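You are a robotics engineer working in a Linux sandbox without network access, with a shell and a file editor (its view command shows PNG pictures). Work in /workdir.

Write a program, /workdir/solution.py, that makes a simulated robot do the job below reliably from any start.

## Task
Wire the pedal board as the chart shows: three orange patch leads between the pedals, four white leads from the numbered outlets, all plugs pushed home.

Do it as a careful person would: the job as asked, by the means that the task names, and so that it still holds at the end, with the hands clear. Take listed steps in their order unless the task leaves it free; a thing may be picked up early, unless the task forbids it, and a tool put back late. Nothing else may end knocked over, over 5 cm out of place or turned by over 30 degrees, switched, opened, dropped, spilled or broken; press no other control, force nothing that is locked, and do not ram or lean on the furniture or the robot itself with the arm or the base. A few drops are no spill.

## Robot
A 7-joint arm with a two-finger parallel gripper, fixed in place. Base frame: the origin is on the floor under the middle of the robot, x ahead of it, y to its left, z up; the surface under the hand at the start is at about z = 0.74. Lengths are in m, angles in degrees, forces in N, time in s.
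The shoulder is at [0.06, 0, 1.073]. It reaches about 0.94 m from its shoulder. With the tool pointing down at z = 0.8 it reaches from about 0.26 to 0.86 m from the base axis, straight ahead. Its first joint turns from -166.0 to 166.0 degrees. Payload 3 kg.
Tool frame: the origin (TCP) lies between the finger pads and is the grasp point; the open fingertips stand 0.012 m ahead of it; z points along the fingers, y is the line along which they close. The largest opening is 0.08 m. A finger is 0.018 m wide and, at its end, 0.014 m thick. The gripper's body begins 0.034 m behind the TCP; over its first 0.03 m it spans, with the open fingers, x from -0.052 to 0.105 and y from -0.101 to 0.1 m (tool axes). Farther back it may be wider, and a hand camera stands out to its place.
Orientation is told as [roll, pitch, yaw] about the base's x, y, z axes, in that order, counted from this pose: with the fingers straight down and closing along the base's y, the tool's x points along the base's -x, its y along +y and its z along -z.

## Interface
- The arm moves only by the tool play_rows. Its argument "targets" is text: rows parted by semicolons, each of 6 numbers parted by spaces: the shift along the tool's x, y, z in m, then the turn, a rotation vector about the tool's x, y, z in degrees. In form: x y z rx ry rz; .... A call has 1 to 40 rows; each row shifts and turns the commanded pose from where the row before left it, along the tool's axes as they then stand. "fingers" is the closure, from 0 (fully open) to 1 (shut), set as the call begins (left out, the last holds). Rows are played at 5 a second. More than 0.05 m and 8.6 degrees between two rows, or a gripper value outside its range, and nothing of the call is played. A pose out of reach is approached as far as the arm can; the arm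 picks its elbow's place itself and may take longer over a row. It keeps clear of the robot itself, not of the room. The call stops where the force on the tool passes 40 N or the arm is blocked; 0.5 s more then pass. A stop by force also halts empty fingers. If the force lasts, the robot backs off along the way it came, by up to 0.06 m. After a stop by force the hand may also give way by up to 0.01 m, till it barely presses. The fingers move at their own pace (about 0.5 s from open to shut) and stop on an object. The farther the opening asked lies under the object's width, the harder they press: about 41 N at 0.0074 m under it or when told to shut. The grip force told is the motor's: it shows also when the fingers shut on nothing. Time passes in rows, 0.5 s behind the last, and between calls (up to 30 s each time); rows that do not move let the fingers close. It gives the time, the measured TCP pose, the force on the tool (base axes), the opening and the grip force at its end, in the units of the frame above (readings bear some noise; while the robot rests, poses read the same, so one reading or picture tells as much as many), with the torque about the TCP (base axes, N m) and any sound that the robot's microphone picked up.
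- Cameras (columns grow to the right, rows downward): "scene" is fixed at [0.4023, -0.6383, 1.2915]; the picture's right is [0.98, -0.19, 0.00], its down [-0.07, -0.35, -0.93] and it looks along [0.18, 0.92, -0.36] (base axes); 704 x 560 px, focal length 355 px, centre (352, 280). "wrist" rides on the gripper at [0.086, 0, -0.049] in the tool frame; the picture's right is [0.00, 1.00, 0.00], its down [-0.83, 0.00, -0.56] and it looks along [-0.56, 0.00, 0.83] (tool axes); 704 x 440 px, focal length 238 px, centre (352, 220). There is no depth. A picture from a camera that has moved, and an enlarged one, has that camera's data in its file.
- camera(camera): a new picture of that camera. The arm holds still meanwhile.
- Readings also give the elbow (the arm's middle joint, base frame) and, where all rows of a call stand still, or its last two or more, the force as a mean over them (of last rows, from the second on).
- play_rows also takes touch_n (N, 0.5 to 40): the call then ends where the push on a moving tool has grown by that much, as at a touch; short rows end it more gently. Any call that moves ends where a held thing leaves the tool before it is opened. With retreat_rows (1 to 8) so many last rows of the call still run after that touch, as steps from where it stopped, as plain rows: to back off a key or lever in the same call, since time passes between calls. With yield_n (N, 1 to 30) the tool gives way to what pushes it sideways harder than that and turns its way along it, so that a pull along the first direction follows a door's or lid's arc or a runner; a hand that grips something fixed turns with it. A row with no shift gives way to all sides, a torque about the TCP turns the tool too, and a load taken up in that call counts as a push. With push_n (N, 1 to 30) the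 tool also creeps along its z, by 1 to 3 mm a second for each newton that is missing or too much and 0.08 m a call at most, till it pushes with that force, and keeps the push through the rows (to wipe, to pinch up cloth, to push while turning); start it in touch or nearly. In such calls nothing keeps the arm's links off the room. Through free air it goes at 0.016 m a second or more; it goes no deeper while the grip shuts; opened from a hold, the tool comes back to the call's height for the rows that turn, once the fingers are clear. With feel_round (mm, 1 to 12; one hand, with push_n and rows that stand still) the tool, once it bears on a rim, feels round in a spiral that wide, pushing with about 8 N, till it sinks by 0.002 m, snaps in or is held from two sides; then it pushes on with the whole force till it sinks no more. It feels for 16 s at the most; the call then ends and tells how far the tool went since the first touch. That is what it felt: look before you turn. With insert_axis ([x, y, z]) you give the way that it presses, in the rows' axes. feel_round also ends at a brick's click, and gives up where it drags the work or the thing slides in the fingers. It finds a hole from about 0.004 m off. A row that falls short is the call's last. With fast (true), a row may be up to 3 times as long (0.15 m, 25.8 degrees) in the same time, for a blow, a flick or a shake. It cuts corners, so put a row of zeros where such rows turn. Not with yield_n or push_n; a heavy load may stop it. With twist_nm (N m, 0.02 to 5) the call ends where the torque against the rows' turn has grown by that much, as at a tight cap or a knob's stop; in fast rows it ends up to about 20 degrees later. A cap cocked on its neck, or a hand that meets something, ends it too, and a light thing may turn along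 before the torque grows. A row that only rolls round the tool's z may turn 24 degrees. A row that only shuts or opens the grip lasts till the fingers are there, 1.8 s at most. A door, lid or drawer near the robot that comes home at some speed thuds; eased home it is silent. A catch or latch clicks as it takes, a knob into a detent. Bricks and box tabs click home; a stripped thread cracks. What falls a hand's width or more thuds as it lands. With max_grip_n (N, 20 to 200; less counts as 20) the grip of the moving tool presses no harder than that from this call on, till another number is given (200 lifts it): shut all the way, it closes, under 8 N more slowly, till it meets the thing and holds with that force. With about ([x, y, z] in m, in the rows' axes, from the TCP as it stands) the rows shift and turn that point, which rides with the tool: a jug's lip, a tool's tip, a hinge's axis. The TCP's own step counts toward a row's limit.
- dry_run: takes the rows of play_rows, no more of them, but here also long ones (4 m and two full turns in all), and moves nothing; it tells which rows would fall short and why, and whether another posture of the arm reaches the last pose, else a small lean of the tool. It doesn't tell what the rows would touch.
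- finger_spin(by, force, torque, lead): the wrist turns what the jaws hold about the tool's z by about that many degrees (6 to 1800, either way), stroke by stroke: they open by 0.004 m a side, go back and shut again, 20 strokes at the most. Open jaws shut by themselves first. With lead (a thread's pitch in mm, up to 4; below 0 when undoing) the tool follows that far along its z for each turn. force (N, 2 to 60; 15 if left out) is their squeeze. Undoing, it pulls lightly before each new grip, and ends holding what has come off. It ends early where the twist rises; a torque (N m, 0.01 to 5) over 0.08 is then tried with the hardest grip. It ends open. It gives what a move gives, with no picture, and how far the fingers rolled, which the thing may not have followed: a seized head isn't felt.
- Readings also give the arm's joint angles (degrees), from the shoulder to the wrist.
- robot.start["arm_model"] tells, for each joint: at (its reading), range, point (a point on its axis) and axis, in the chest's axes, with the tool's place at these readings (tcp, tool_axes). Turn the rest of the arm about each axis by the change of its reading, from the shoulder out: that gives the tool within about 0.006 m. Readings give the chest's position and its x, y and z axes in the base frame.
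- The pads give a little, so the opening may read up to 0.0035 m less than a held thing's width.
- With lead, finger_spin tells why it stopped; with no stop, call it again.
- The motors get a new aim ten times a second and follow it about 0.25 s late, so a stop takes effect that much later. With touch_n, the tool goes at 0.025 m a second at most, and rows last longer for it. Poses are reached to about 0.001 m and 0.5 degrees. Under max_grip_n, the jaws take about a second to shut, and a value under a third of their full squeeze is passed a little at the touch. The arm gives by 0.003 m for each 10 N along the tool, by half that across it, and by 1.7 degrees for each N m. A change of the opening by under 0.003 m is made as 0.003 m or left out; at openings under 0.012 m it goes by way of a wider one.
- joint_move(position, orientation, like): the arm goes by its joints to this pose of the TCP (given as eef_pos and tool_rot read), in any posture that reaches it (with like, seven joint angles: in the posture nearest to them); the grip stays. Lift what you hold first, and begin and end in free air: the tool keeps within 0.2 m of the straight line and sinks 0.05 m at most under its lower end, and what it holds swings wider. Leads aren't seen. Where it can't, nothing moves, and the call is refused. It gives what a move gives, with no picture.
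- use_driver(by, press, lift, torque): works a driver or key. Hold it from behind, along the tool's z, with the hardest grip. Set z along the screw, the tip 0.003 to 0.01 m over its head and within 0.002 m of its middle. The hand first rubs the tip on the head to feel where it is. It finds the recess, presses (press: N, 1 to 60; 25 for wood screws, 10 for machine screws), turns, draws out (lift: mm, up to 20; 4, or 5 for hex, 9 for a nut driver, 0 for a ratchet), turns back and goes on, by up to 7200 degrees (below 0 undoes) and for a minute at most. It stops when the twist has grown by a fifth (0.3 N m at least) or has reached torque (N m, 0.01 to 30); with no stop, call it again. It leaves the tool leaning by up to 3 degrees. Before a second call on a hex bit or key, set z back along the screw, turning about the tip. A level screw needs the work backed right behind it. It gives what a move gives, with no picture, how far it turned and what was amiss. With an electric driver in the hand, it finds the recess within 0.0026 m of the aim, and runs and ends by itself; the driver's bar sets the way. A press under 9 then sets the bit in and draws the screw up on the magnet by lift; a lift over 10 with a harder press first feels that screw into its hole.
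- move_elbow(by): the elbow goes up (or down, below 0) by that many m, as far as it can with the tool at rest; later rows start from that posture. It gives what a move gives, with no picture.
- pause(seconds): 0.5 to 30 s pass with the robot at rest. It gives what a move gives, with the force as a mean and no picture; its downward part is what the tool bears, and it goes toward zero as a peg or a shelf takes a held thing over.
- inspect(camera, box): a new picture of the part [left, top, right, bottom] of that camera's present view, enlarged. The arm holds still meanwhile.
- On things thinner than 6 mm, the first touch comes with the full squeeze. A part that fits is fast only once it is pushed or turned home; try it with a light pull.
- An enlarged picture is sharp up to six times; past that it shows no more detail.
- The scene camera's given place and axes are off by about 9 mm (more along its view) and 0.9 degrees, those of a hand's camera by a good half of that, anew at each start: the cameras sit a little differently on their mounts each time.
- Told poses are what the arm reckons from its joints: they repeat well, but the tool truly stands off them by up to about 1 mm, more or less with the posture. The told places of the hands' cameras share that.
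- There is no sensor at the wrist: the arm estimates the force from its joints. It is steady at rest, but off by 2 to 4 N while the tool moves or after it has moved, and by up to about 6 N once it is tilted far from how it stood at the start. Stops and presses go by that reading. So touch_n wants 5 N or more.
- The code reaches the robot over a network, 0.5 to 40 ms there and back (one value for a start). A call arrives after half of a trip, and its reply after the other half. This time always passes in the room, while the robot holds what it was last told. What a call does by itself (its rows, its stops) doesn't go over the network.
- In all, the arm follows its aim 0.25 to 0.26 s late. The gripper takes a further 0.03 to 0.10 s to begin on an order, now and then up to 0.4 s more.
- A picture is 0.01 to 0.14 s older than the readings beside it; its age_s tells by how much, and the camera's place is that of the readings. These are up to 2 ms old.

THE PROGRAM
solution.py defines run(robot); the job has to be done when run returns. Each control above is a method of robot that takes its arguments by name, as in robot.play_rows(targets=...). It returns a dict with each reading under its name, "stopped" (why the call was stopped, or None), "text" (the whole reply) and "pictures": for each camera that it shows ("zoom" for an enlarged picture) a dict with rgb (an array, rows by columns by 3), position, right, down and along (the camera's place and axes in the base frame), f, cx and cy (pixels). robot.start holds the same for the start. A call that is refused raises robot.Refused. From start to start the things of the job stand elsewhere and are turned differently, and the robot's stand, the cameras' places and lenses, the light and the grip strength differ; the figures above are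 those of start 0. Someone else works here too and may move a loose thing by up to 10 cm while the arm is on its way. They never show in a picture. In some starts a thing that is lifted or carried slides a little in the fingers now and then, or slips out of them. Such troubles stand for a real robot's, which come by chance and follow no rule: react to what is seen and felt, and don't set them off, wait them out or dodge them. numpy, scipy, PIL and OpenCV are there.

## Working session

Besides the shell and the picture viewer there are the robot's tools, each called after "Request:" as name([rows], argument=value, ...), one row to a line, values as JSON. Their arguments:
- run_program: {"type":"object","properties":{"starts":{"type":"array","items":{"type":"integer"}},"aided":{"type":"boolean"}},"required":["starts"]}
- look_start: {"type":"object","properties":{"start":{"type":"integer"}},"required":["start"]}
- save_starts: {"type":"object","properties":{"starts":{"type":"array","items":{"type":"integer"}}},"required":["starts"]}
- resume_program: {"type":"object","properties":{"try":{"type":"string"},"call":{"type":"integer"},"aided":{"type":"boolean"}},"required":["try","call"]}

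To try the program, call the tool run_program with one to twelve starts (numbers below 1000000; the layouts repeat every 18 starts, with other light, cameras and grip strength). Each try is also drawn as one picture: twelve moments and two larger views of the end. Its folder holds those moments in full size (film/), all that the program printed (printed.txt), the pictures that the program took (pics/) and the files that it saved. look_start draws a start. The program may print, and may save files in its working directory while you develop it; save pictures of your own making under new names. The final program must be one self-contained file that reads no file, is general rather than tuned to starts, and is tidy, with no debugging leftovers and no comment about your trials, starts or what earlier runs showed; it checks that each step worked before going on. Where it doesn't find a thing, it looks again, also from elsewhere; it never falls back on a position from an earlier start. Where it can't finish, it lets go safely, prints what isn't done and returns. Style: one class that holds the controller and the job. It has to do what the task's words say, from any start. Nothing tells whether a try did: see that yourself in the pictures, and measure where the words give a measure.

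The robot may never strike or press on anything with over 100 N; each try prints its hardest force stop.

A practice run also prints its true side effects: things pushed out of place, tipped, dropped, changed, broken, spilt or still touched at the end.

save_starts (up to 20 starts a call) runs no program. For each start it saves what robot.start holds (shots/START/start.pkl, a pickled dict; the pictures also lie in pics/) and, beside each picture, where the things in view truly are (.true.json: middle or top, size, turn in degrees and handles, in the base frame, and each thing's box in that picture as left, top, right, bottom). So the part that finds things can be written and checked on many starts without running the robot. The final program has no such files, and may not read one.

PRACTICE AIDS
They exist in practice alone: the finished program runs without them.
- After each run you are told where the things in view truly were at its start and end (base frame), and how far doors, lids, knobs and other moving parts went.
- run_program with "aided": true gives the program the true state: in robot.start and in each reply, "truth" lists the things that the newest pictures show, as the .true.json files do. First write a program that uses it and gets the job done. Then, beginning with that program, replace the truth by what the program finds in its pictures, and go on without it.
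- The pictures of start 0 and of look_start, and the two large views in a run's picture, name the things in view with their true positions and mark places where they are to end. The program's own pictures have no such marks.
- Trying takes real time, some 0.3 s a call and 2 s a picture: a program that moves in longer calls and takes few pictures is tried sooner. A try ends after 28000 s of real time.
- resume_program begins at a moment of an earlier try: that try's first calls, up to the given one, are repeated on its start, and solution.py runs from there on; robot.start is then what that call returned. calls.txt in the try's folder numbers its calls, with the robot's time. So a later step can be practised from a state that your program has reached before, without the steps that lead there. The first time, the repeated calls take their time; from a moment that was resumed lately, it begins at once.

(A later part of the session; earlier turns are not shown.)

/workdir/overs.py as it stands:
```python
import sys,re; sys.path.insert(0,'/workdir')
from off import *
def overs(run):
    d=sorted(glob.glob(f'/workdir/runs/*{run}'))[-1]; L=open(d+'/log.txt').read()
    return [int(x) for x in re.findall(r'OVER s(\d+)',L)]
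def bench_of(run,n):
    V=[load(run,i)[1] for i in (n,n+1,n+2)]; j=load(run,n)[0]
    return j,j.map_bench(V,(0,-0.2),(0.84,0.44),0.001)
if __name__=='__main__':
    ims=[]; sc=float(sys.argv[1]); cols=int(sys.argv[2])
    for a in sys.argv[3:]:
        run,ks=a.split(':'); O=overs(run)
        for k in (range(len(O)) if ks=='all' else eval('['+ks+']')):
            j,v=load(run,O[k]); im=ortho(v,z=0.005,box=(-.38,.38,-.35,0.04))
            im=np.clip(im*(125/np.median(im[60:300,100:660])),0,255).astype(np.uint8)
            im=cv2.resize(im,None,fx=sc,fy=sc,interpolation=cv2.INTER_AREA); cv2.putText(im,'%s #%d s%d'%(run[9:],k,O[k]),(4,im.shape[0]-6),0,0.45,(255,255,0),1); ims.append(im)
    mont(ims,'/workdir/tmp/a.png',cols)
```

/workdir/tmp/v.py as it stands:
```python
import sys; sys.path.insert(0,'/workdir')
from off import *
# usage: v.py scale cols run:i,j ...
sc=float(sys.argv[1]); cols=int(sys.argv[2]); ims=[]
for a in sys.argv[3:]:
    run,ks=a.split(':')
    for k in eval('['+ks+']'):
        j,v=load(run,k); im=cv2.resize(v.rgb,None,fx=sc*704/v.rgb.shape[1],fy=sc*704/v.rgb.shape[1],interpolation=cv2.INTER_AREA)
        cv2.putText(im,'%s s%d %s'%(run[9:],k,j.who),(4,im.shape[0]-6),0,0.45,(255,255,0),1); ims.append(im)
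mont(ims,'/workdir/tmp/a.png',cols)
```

View /workdir/runs/010_start60/film.png

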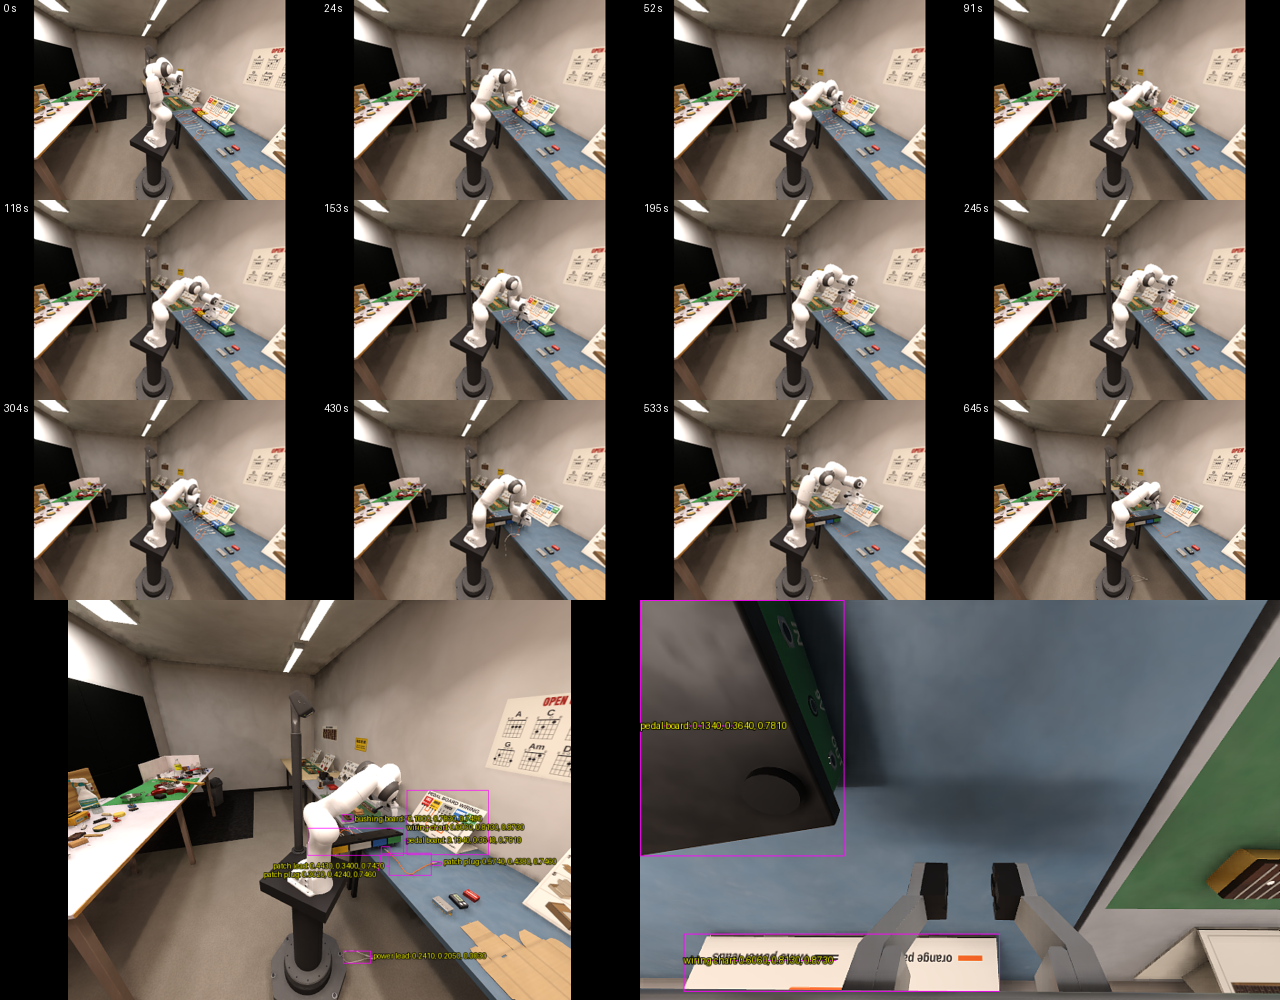

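```bash
cd /workdir; cat > tmp/brief.py <<'EOF'
import re,sys,glob
for r in sys.argv[1:]:
  for d in sorted(glob.glob('runs/'+r)):
    out=[];k=-1
    for l in open(d+'/log.txt'):
        if l.startswith('OVER'): k+=1
        if l.startswith('STEP'): m=re.match(r'STEP (\w+) (\S+).* -> (\w+)',l); out.append('#%d%s%s'%(k,m.group(1)[:2].replace('ta',':'),m.group(3)))
        if l.startswith('RESULT'): out[-1]+='' if 'True' in l else 'X'
        if l.startswith('  close None'): out[-1]+='c'
        if l.startswith('  plan None'): out[-1]+='p'
        if l.startswith('  lined None'): out[-1]+='d'
        if l.startswith('  shove'): out[-1]+='h'
        if l.startswith('  push m'): out[-1]+='m'
        if l.startswith('  push s'): out[-1]+='s'
        if 'stopped' in l and 'touch_n' not in l and out: out[-1]+='!'
        if 'thud' in l and out: out[-1]+='T'
        if l.startswith('DONE'): break
    print(d[14:],' '.join(out))
EOF
python3 tmp/brief.py '010_*'; grep -n "stopped\|heard: [^s]" runs/010_start60/log.txt | grep -v "touch_n': 1[02]" | cut -c1-230 | head
```

```text
54 #0:13 #1:12 #2:9 #3:11 #4:5 #5:10 #6:6 #7:4 #8:2 #9:3 #10:1 #11:7 #12:14 #13:8X #14tu8 #15tu8 #16tu8 #17sw8!m!mmmmm #18:14hsX #19:8mmmmmmX #20:14hsX #21lo14 #22:8mmmmmmX #23:14hsX #24lo14 #25:8mmmmmmX
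55 #0:12 #1:13 #2:2 #3:3 #4:6 #5:4 #6:11 #7:9 #8:14 #9:10 #10:5 #11:8 #12:1 #13tu7 #14tu7 #15tu7 #16sw7 #17tu7 #18sw7 #19tu7 #20:7cX #21sw7 #22tu7 #23:7cX #24sw7 #25tu7
56 #0:2 #1:3hsX #2lo3 #3tu3T #4tu3! #5tu3 #6sw3 #7tu3 #8sw3 #9tu3!!! #10lo3 #11lo3 #12sw3 #13tu3!!! #14:3cX #15:13hsX #16sw3! #17:3cX #18tu3 #19:12hsX #20sw3 #21tu3!!! #22:3cX #23:3cX #24:9X #25:11X
57 #0:2 #1:3h #2:13 #3:12 #4:11 #5:9 #6:6 #7:4 #8:1h #9:10 #10:5 #11:14 #12:8 #13:7
58 #0:12 #1:13 #2:2h #3:3 #4:4 #5:6 #6:14 #7:10h #8:5 #9:11 #10:9X #11tu9 #12:9X #13tu9 #14tu9 #15:9mmmmmmX #16:9mmmmmmX #17:9mmmmmmX #18:9mmmmmmX #19sw9 #20tu9 #21:9mmmmmmX #22sw9 #23tu9 #24:9hsX #25sw9
59 #0:3 #1:2 #2:13 #3:12h #4:4 #5:6 #6:9 #7tu11 #8lo11 #9lo11 #10tu11 #11lo11 #12tu11 #13lo11 #14sw11 #15tu11T #16lo11 #17sw11 #18tu11 #19lo11 #20sw11 #21tu11 #22lo11 #23sw11 #24tu11 #25lo11
60 #0:3 #1:2 #2:1 #3:11 #4:9 #5:5 #6:10 #7:4X #8:7 #9:4X #10:4X #11:6hsX #12tu4 #13lo13 #14:13X #15:13X #16:12X #17:13X #18:12X #19:13ThsX #20:12!X #21lo13 #22:12!X #23tu13 #24:13hsX #25:12!X
61 #0:13 #1:12 #2:11 #3:9 #4:6 #5:4 #6:3 #7:2 #8:10hsX #9:5h #10:14 #11tu10! #12tu8 #13tu10 #14tu10 #15:10cX #16sw10mhs #17:8 #18:1 #19tu7 #20:7cX #21tu7 #22tu7 #23sw7!m!d #24:1X #25lo10
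62 #0:12h #1:13 #2:2 #3:3h #4:4 #5:6 #6:14 #7:8 #8:11 #9:9 #10:5 #11:10 #12:1 #13tu7 #14:7cX #15lo7 #16lo7 #17tu7 #18lo7 #19tu7 #20lo7 #21:7cX #22sw7! #23tu7 #24lo7 #25:7cX
65 #0:2 #1lo3 #2tu3 #3:3h #4:13 #5:12 #6:9 #7:11 #8:5 #9:10!dX #10:10 #11:1 #12lo7 #13tu7 #14:7cX #15:7cX #16:7cX #17tu7 #18lo7 #19tu7 #20sw7!d #21:6!X #22:6!X #23:4!X #24:6!!X #25:4!X
68 #0:13 #1:12 #2:11 #3:9 #4:2 #5:3 #6:6 #7:4 #8:10 #9:5 #10:14 #11tu8 #12:1 #13:7 #14tu8 #15:8
71 #0:2hsX #1:6hsX #2:2hsX #3:11hsX #4:13hsX #5:6hsX #6:3hsX #7:4hsX #8:4X #9:10hsX #10:5hsX #11:2hsX #12:3hsX #13:12hsX #14:4X #15:1hsX #16:13hsX #17:12hsX #18:9cX #19:10hsX #20:14hsX #21:13hsX #22:5hsX #23:14hsX #24:12hsX #25:4X
280:    [take] t240 n2 at [-137.7 -113.1   12.5] err [ 12.  -39.4   0.2] 0.2 F [-1. -2.  2.] gap 18.9 q4 106 {'touch_n': 15} stopped in row 1: the force on the tool passed its limit at  r11
337:    [take] t289 n2 at [-134.2 -124.    12.6] err [ 15.5 -50.1   0.3] 0.1 F [-2. -1.  1.] gap 19.1 q4 109 {'touch_n': 15} stopped in row 1: the force on the tool passed its limit at  r13
424:    [tug] t390 n3 at [  36.7 -147.9   27.5] err [-42.3  12.9   1.2] 10.0 F [-4.  2.  2.] gap 1.1 q4 127 {'touch_n': 7} stopped in row 2: the force on the tool changed by as much a r35
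557:    [line_up] t493 n6 at [ 207.5 -108.2   74.6] err [ 0.5 -0.2 -0.4] 0.3 F [-3.  0.  2.] gap 11.4 q4 122 heard: thud, thud r24
598:    [take] t522 n2 at [  20.9 -213.2   55.5] err [-0.8  0.3 13.2] 0.3 F [-1. -0.  2.] gap 22.0 q4 138 stopped in row 2: the force on the tool passed its limit at  r16
625:    [take] t542 n2 at [  22.6 -212.8   54.7] err [ 1.2  0.9 12.4] 0.8 F [-1. -3.  5.] gap 20.9 q4 138 stopped in row 2: the force on the tool passed its limit at  r17
708:    [take] t616 n2 at [  29.  -199.6   44.6] err [0.3 1.3 2.3] 0.2 F [-1. -0.  2.] gap 22.0 q4 134 stopped in row 2: the force on the tool passed its limit at  r16
```

```bash
cd /workdir; python3 overs.py 0.46 4 010_start60:6,7,8,11,12,13 010_start71:0,1 010_start56:1,2 010_start59:6,7 010_start54:12,13,14,18 010_start61:8,9,10,11 010_start62:12,13,14,15 010_start55:11,12,13,14
```

```text
(no output)
```

View /workdir/tmp/a.png

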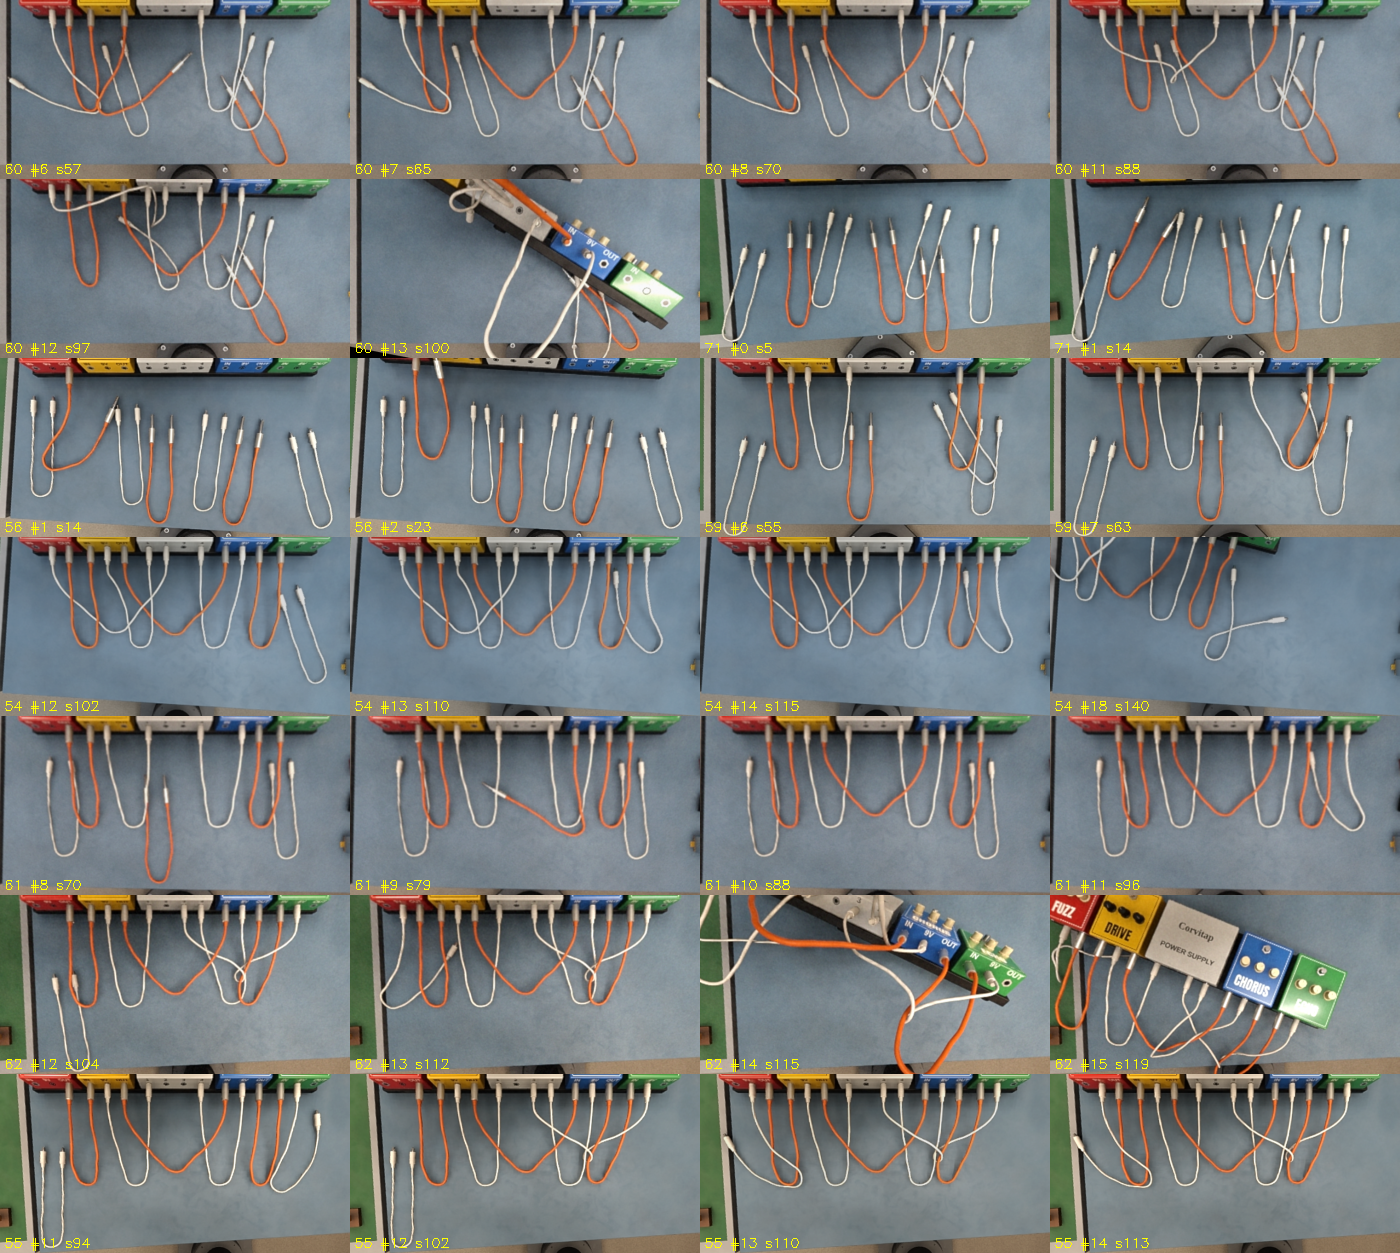

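```bash
cd /workdir; seg(){ awk -v k=$2 '/^OVER/{n++} n==k+1' runs/010_start$1/log.txt | grep -v '^OVER\|shot ' | cut -c1-${3:-190}; }; seg 62 13; seg 60 12; echo; seg 56 1 | tail -22 | head -12;  seg 55 13; grep '^OVER' runs/010_start55/log.txt | sed -n '14,15p'; python3 tmp/v.py 0.65 3 010_start62:115 010_start60:100,93,94,95,96
```

```text
STEP tug po(70,-82,5.5|-128 m0.61) -> 7 cost -19.0 s115 cpu 0.0
  tug cost 1.1 from [ 55. -72.  14.] 26 to [ -13. -128.   14.] 71
    [tug] t396 n9 at [ 55.  -71.   73.9] err [-0.2  0.6 -0. ] 0.1 F [ 1. -1.  0.] gap 13.5 q4 140 r11
    [tug] t396 n1 at [ 54.8 -70.4  44.2] err [-0.4  1.2  0.3] 0.1 F [ 1. -2.  2.] gap 13.5 q4 138 r7
    [tug] t398 n1 at [ 54.3 -70.   16.5] err [-0.9  1.6  2.6] 0.3 F [-0. -0.  6.] gap 13.8 q4 137 {'touch_n': 10} r25
    [tug] t399 n1 at [ 53.9 -70.   16.5] err [-1.3  1.6  2.6] 0.2 F [0. 1. 6.] gap 0.0 q4 137 r17
    [tug] t400 n1 at [ 55.2 -70.4  27.9] err [ 0.   1.2 -0. ] 0.0 F [ 1. -2. -0.] gap 0.0 q4 137 r10
    [tug] t404 n6 at [ -12.1 -126.9   27.9] err [ 0.7  1.4 -0. ] 0.3 F [4. 3. 2.] gap 0.0 q4 141 {'touch_n': 7} r61
    [tug] t405 n1 at [ -13.1 -127.5   19.1] err [-0.3  0.9  0.2] 0.3 F [2. 1. 4.] gap 0.0 q4 140 r10
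    [let_go] t406 n1 at [ -13.1 -127.5   19. ] err [-0.3  0.9  0.1] 0.4 F [-0. -1.  3.] gap 14.0 q4 140 r12
    [let_go] t407 n4 at [ -12.2 -127.4   99. ] err [ 0.6  1.  -1. ] 0.4 F [ 2.  0. -0.] gap 14.0 q4 144 r18
    [look_over] t410 n11 at [  -1.6 -110.1  318.3] err [-1.6 -1.5 -4.1] 0.2 F [  0.   3. -16.] gap 14.0 q4 111 r65
STEP tug po(-110,-51,5.5|59 m0.67) -> 4 cost 19.8 s100 cpu 11.9
  tug cost 7.6 from [  -8. -138.   12.] 38 to [  79. -161.   12.] 60
    [tug] t383 n9 at [  -8.5 -137.1   72.2] err [-0.5  0.5 -0.1] 0.5 F [-2. -1.  2.] gap 14.3 q4 124 r64
    [tug] t384 n1 at [  -9.2 -137.5   42.8] err [-1.2  0.1  0.5] 0.5 F [-0. -1.  2.] gap 14.3 q4 123 r3
    [tug] t386 n1 at [  -8.5 -137.5   12.7] err [-0.5  0.1  0.4] 0.5 F [-2.  0.  3.] gap 14.3 q4 122 {'touch_n': 10} r11
    [tug] t386 n1 at [  -8.5 -137.5   12.7] err [-0.5  0.1  0.4] 0.5 F [-2.  1.  2.] gap 1.1 q4 122 r7
    [tug] t387 n1 at [  -8.4 -137.6   26.1] err [-0.4  0.  -0.2] 0.5 F [-2. -1. -0.] gap 1.1 q4 123 r10
    [tug] t390 n3 at [  36.7 -147.9   27.5] err [-42.3  12.9   1.2] 10.0 F [-4.  2.  2.] gap 1.1 q4 127 {'touch_n': 7} stopped in row 2: the force on the tool changed by as much a r35
    [let_go] t391 n1 at [  36.4 -147.9   27.1] err [0.1 1.5 0.8] 10.2 F [-4.  3.  2.] gap 13.9 q4 127 r14
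    [let_go] t392 n4 at [  35.8 -146.5  100.3] err [-0.4  2.9  0.3] 10.3 F [-5. 11. -5.] gap 13.4 q4 130 r16
    [look_over] t395 n9 at [   8.7 -103.2  316.2] err [ 8.7  5.4 -6.2] 10.3 F [ -3.   6. -14.] gap 14.3 q4 91 r61

  lined ('held(-4.0,0.8,4.0 lean 13.2 m0.27)', [0.0, 0.0, 0.0])
    [push_in] t73 n3 at [-165.   -62.1   40.7] err [-0.8 -7.3 -5.5] 0.7 F [  2. -18.  -4.] gap 11.2 q4 93 r9
    [push_in] t74 n1 at [-165.3  -43.3   46. ] err [-1.6 -5.5 -4. ] 0.5 F [  0. -15.  -3.] gap 11.0 q4 88 {'touch_n': 12} r9
    [press] t75 n1 at [-163.8  -18.8   49.7] err [-0.1 -0.9 -0.3] 0.0 F [ 2. -1.  2.] gap 11.0 q4 82 {'touch_n': 38} r9
    [press] t76 n1 at [-163.7  -14.5   50.7] err [0.  0.3 0.7] 0.1 F [ 2. -2.  2.] gap 11.0 q4 81 {'touch_n': 38} r6
    [press] t77 n1 at [-163.8  -13.7   50.2] err [-0.2 -0.9  0.2] 0.1 F [ 3. -3.  2.] gap 11.0 q4 81 {'touch_n': 38} r5
    [press] t77 n1 at [-163.2  -14.3   49.9] err [ 0.5 -0.1 -0.1] 0.1 F [ 2. -0.  1.] gap 11.0 q4 81 r5
    [push_in] t78 n1 at [-163.4  -14.2   50. ] err [ 0.2  0.1 -0. ] 0.1 F [ 2. -0.  2.] gap 18.1 q4 81 r5
    [shove] t79 n1 at [-164.3  -48.1   47.7] err [ 0.7  0.5 -0.2] 0.1 F [1. 1. 2.] gap 18.1 q4 90 r3
  shove s21
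    [shove] t80 n1 at [-164.4  -48.6   47.6] err [ 0.6 -0.1 -0.3] 0.1 F [1. 1. 2.] gap 0.0 q4 90 r2
    [press] t81 n1 at [-165.3  -41.8   47.3] err [-0.3 -0.3 -0.6] 0.1 F [ 2. -1.  1.] gap 0.0 q4 88 {'touch_n': 38} r4
STEP tug po(65,-84,5.5|-132 m0.52) -> 7 cost -19.0 s113 cpu 0.0
  tug cost 0.7 from [ 35. -60.  14.] 17 to [  -2. -141.   14.] 62
    [tug] t358 n8 at [ 35.3 -59.6  73.7] err [ 0.1  0.3 -0.2] 0.2 F [ 2. -0. -2.] gap 13.5 q4 122 r12
    [tug] t359 n1 at [ 35.1 -58.8  46.5] err [-0.1  1.2  2.6] 0.3 F [ 1. -0.  3.] gap 13.5 q4 120 r8
    [tug] t360 n1 at [ 35.  -58.4  41.4] err [-0.2  1.6 27.5] 0.7 F [ 2. -1.  6.] gap 13.5 q4 120 {'touch_n': 10} stopped in row 1: the force on the tool changed by as much a r27
    [tug] t361 n1 at [ 35.2 -59.9  39. ] err [ 0.   0.1 -2.4] 0.4 F [ 1. -0.  1.] gap 0.0 q4 120 r15
    [tug] t362 n1 at [ 34.2 -59.3  27.2] err [-1.   0.7 -0.7] 0.2 F [ 0. -1.  3.] gap 0.0 q4 119 r12
    [tug] t366 n6 at [  -2.1 -140.5   25.2] err [-0.4  0.1 -2.7] 0.0 F [ 1.  2. -1.] gap 0.0 q4 130 {'touch_n': 7} r44
    [tug] t367 n1 at [  -2.2 -140.3   16.5] err [-0.5  0.3 -2.4] 0.1 F [ 0.  2. -0.] gap 0.0 q4 130 r2
    [let_go] t368 n1 at [  -1.8 -140.6   16.4] err [-0.1  0.  -2.5] 0.1 F [1. 2. 0.] gap 14.1 q4 130 r4
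    [let_go] t369 n4 at [  -1.3 -140.8   97. ] err [ 0.4 -0.2 -3. ] 0.0 F [ 1.  1. -2.] gap 14.1 q4 133 r6
    [look_over] t371 n10 at [  -0.3 -108.8  323.4] err [-0.3 -0.2  1.1] 0.2 F [ 0.  1. -1.] gap 14.1 q4 92 r6
OVER s110 S1-po(65,-84,5.5|-132 m0.52):3055
OVER s113 S1-po(130,-119,5.5|-116 m0.56):2811
```

View /workdir/tmp/a.png

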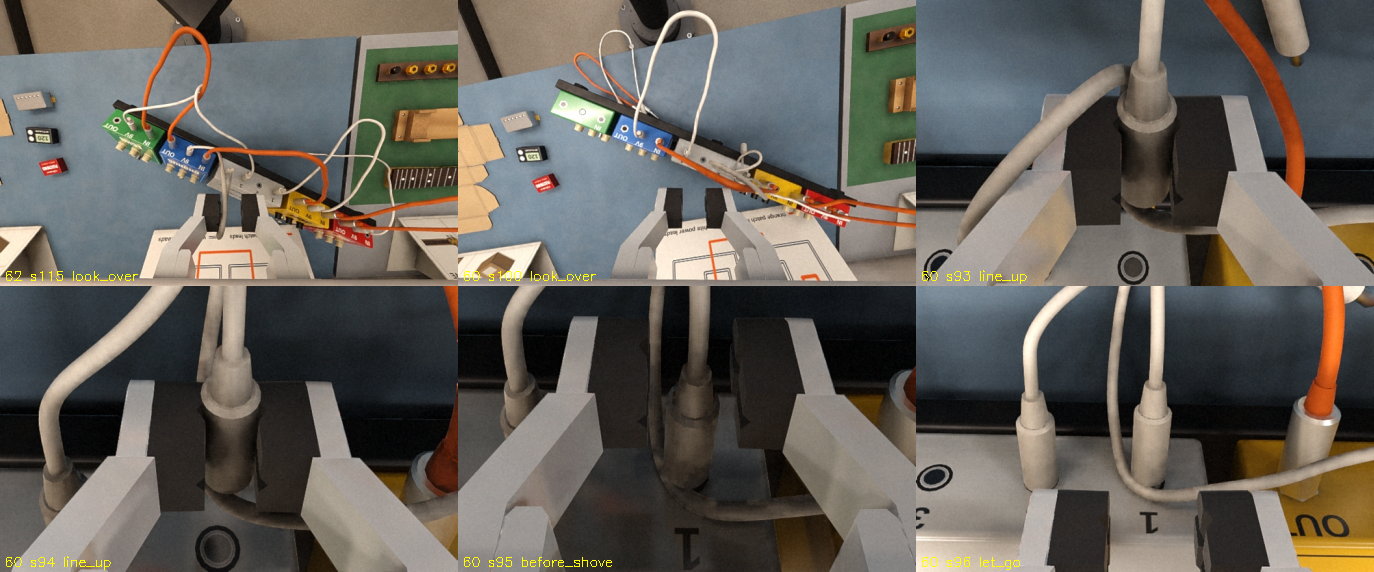

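```bash
cd /workdir; python3 overs.py 0.46 4 010_start58:0,6,7,9,10,12,15,16 010_start59:0,2,3,4 010_start65:0,1,3,9,10,11,12,14 010_start68:10,11,12,13,14,15 010_start57:9,-1 010_start60:0,2,3,4; grep '^OVER' runs/010_start62/log.txt | sed -n '14p'
```

```text
OVER s112 S1-po(70,-82,5.5|-128 m0.61):3599
```

View /workdir/tmp/a.png

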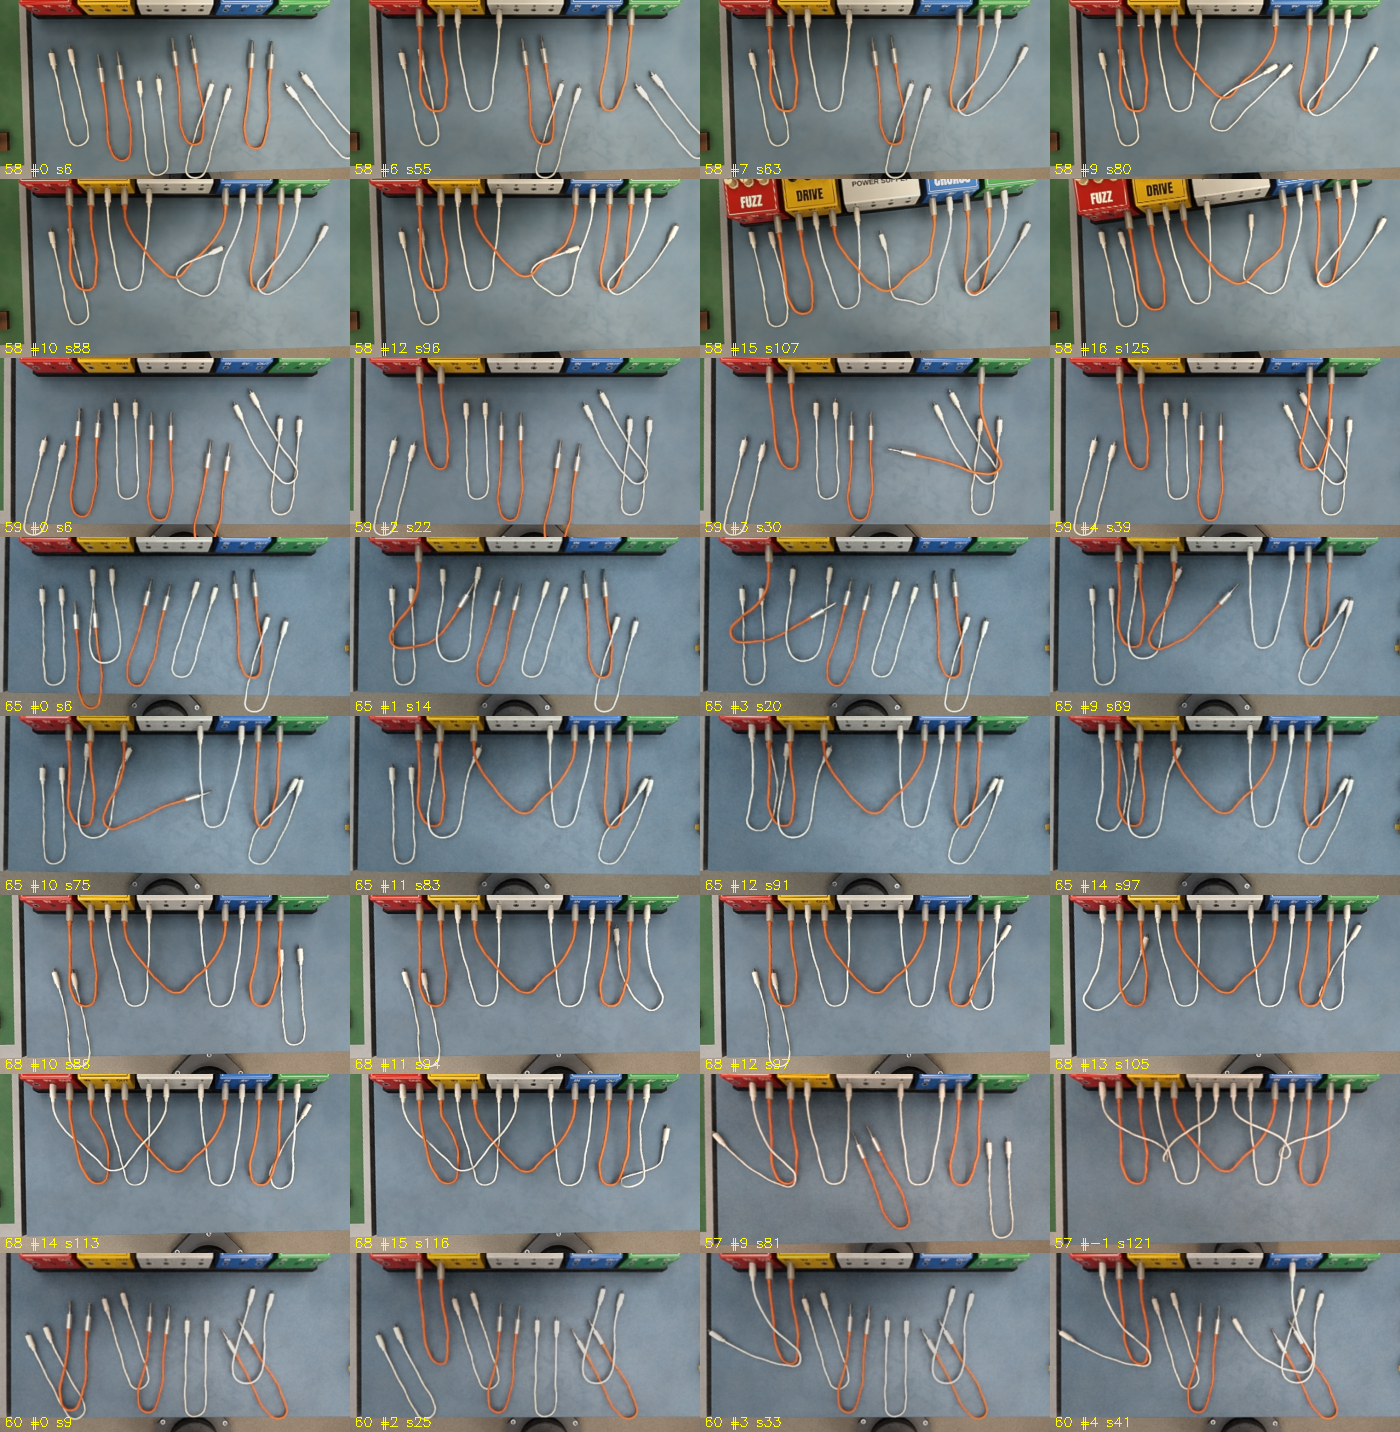

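```bash
cd /workdir; seg(){ awk -v k=$2 '/^OVER/{n++} n==k+1' runs/010_start$1/log.txt | grep -v '^OVER\|shot \|look_\|let_go\|line_up\|push_in\|press\|shove' | sed 's/ q4 [0-9]*//; s/stopped in row.: the force on the tool//' | cut -c1-${3:-150}; }; for a in "54 13" "58 10" "58 12" "60 7" "60 9" "68 13"; do echo "== $a"; seg $a | head -14; done
```

```text
== 54 13
STEP take po(198,-47,5.5|4 m0.99) -> 8 cost -19.0 s113 cpu 2.2
  close po(199,-47,5.5|5 m1.00)
  plan cost 22.2 lean 15 skew 0 slide 10 open 17 back 28
    [take] t378 n5 at [199.2 -51.2  78.9] err [ 0.1 -0.  -0.4] 0.2 F [ 0. -0. -1.] gap 17.4 r9
  lying po(199,-46,4.0|4,1 m0.58)
  plan cost 22.2 lean 15 skew 0 slide 10 open 17 back 28
    [take] t381 n2 at [200.1 -59.2  49.3] err [0.4 1.7 5. ] 0.3 F [ 1. -1. 11.] gap 17.4 r10
    [take] t382 n1 at [200.4 -59.3  50.9] err [ 0.6  1.6 36.6] 0.8 F [ 0. -2.  5.] gap 17.4 {'touch_n': 10} stopped in row 1: the force on the tool ch
    [take] t384 n1 at [200.2 -59.7  53.1] err [0.5 1.1 2.2] 0.8 F [ 1. -2.  2.] gap 17.4 r23
    [take] t386 n1 at [199.7 -58.1  51.5] err [ 0.8 -7.2 37.2] 0.6 F [-1. -4.  5.] gap 20.0 {'touch_n': 15} stopped in row 1: the force on the tool ch
    [take] t387 n1 at [203.9 -57.6  50.7] err [ 4.2  3.2 -0.1] 0.4 F [ 7. -4.  7.] gap 0.0 r10
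  take None gap 19.0
RESULT 8 False t 390 real 2329
== 58 10
STEP take po(91,-115,5.5|-67 m0.92) -> 9 cost -20.0 s91 cpu 0.2
  close po(90,-116,5.5|-66 m0.97)
  plan cost 14.0 lean 0 skew 0 slide 52 open 13 back 28
    [take] t304 n10 at [  88.4 -116.    77.6] err [0.2 0.3 0.3] 0.4 F [-0.  1. -0.] gap 12.6 r10
  lying po(91,-115,6.6|-66,-16 m0.59)
  plan cost 14.2 lean 0 skew 0 slide 55 open 13 back 28
    [take] t306 n3 at [  37.6 -138.2   57.4] err [-1.1 -0.1 -0.2] 0.1 F [ 0. -1. -0.] gap 12.6 r7
    [take] t308 n1 at [  38.4 -138.2   27.6] err [-0.3 -0.1  0. ] 0.1 F [ 1.  0. -1.] gap 12.6 {'touch_n': 10} r13
    [take] t309 n1 at [  38.3 -138.3   27.6] err [-0.4 -0.2  0. ] 0.1 F [ 1. -0. -1.] gap 19.4 r10
    [take] t312 n2 at [  88.4 -114.8   12.6] err [-0.4  0.6  0.2] 0.1 F [-1. -0.  0.] gap 19.4 {'touch_n': 15} r42
    [take] t312 n1 at [  88.5 -112.3   14.3] err [-0.2  3.1  1.9] 0.2 F [-1.  6.  3.] gap 6.1 r17
  take None gap 19.0
RESULT 9 False t 316 real 2033
== 58 12
STEP take po(104,-113,5.5|-70 m0.73) -> 9 cost -19.9 s99 cpu 0.2
  close po(105,-114,5.5|-68 m0.72)
  plan cost 14.5 lean 0 skew 0 slide 58 open 13 back 28
    [take] t344 n10 at [ 103.  -113.7   77.3] err [0.1 0.6 0. ] 0.1 F [ 0. -0. -0.] gap 13.9 r10
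  lying po(104,-113,8.1|-69,-18 m0.59)
  plan cost 13.4 lean 0 skew 0 slide 58 open 13 back 28
    [take] t345 n3 at [  48.1 -133.7   61.7] err [ 0.3  0.8 -0.5] 0.1 F [0. 0. 1.] gap 13.9 r5
    [take] t347 n1 at [  48.2 -133.8   31.8] err [ 0.4  0.7 -0.4] 0.1 F [-0.  1.  0.] gap 13.9 {'touch_n': 10} r8
    [take] t348 n1 at [  48.3 -133.9   31.8] err [ 0.5  0.6 -0.4] 0.1 F [-0.  1.  0.] gap 19.0 r6
    [take] t351 n2 at [ 101.8 -112.9   14.2] err [-0.   0.5  0.2] 0.1 F [-0. -0. -0.] gap 19.0 {'touch_n': 15} r37
    [take] t352 n1 at [ 101.3 -110.4   15.8] err [-0.6  3.1  1.8] 0.2 F [-1.  5.  2.] gap 4.8 r13
  take None gap 18.7
RESULT 9 False t 355 real 2336
== 60 7
STEP take po(-151,-72,5.5|17 m1.00) -> 4 cost 8.6 s68 cpu 1.5
  close po(-150,-72,5.5|16 m0.99)
  plan cost 6.1 lean 0 skew 0 slide 46 open 13 back 28
    [take] t235 n4 at [-149.3  -74.2   77.1] err [ 0.2 -0.4 -0.2] 0.1 F [-0. -0.  1.] gap 13.0 r5
  lying po(-150,-72,4.8|16,1 m0.53)
  plan cost 6.3 lean 0 skew 0 slide 49 open 13 back 28
    [take] t236 n3 at [-136.6 -120.6   42.6] err [-0.5  0.2  0.3] 0.2 F [ 0. -2.  0.] gap 13.0 r6
    [take] t238 n1 at [-136.1 -121.    12.7] err [ 0.  -0.2  0.4] 0.2 F [-1. -1.  1.] gap 13.0 {'touch_n': 10} r20
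    [take] t239 n1 at [-136.5 -121.    12.7] err [-0.4 -0.2  0.4] 0.1 F [-2. -1.  2.] gap 18.9 r10
    [take] t240 n2 at [-137.7 -113.1   12.5] err [ 12.  -39.4   0.2] 0.2 F [-1. -2.  2.] gap 18.9 {'touch_n': 15} stopped in row 1: the force on the t
    [take] t241 n1 at [-137.7 -113.1   12.6] err [0.  0.  0.1] 0.1 F [-1. -2.  2.] gap 1.5 r12
  take None gap 19.6
RESULT 4 False t 243 real 1256
== 60 9
STEP take po(-151,-72,5.5|18 m0.98) -> 4 cost 13.3 s81 cpu 2.3
  close po(-149,-74,5.5|16 m0.83)
  plan cost 14.8 lean 0 skew 0 slide 58 open 13 back 28
    [take] t284 n4 at [-147.6  -75.3   77.6] err [0.8 0.1 0.3] 0.3 F [-1. -1.  1.] gap 13.2 r7
  lying po(-150,-72,5.6|17,-0 m0.42)
  plan cost 15.7 lean 0 skew 0 slide 58 open 13 back 28
    [take] t286 n3 at [-132.9 -129.9   41.6] err [ 0.1 -0.3 -0.7] 0.2 F [-0. -0.  2.] gap 13.2 r8
    [take] t287 n1 at [-133.3 -129.2   12.5] err [-0.3  0.3  0.2] 0.1 F [-0. -3.  6.] gap 13.2 {'touch_n': 10} r18
    [take] t288 n1 at [-133.4 -129.2   12.5] err [-0.4  0.3  0.2] 0.1 F [-2. -1.  3.] gap 19.1 r12
    [take] t289 n2 at [-134.2 -124.    12.6] err [ 15.5 -50.1   0.3] 0.1 F [-2. -1.  1.] gap 19.1 {'touch_n': 15} stopped in row 1: the force on the t
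    [take] t290 n1 at [-134.2 -124.1   12.6] err [-0.1 -0.1  0. ] 0.0 F [-2. -1.  0.] gap 2.0 r13
  take None gap 18.9
RESULT 4 False t 292 real 1596
== 68 13
STEP take po(-176,-65,5.5|-19 m0.55) -> 7 cost -20.4 s108 cpu 2.1
  close po(-175,-64,5.5|-18 m1.00)
  plan cost 9.0 lean 6 skew 0 slide 43 open 13 back 28
    [take] t376 n4 at [-176.8  -66.3   77.7] err [-0.4 -0.1 -0.4] 0.2 F [-1. -0. -0.] gap 12.7 r5
  lying po(-175,-63,3.7|-19,0 m0.60)
  plan cost 9.8 lean 6 skew -0 slide 46 open 13 back 28
    [take] t377 n2 at [-191.3 -109.4   43.1] err [-0.9 -0.4 -0. ] 0.2 F [-1. -0. -1.] gap 12.7 r9
    [take] t379 n1 at [-191.  -109.4   13.3] err [-0.6 -0.4  0.2] 0.2 F [-1. -0.  1.] gap 12.7 {'touch_n': 10} r21
    [take] t380 n1 at [-191.1 -109.4   13.3] err [-0.6 -0.4  0.2] 0.2 F [-1. -0.  0.] gap 18.6 r9
    [take] t382 n1 at [-176.3  -66.9   13.2] err [-0.5 -1.5  0.1] 0.1 F [ 1. -6.  2.] gap 18.5 {'touch_n': 15} r28
    [take] t383 n1 at [-175.4  -66.2   13.2] err [ 0.3 -0.8  0.1] 0.5 F [ 1. -5.  0.] gap 9.3 r14
    [draw_out] t385 n5 at [-185.3  -91.9   74. ] err [-0.7 -0.1 -1. ] 0.1 F [-0.  0. -2.] gap 9.3 r21
  take held(-3.4,-0.0,9.9 lean 5.8 m0.00) gap 9.3
  lined ('held(-6.0,0.6,10.7 lean 5.4 m0.51)', [-0.4, 0.0, 0.0])
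```

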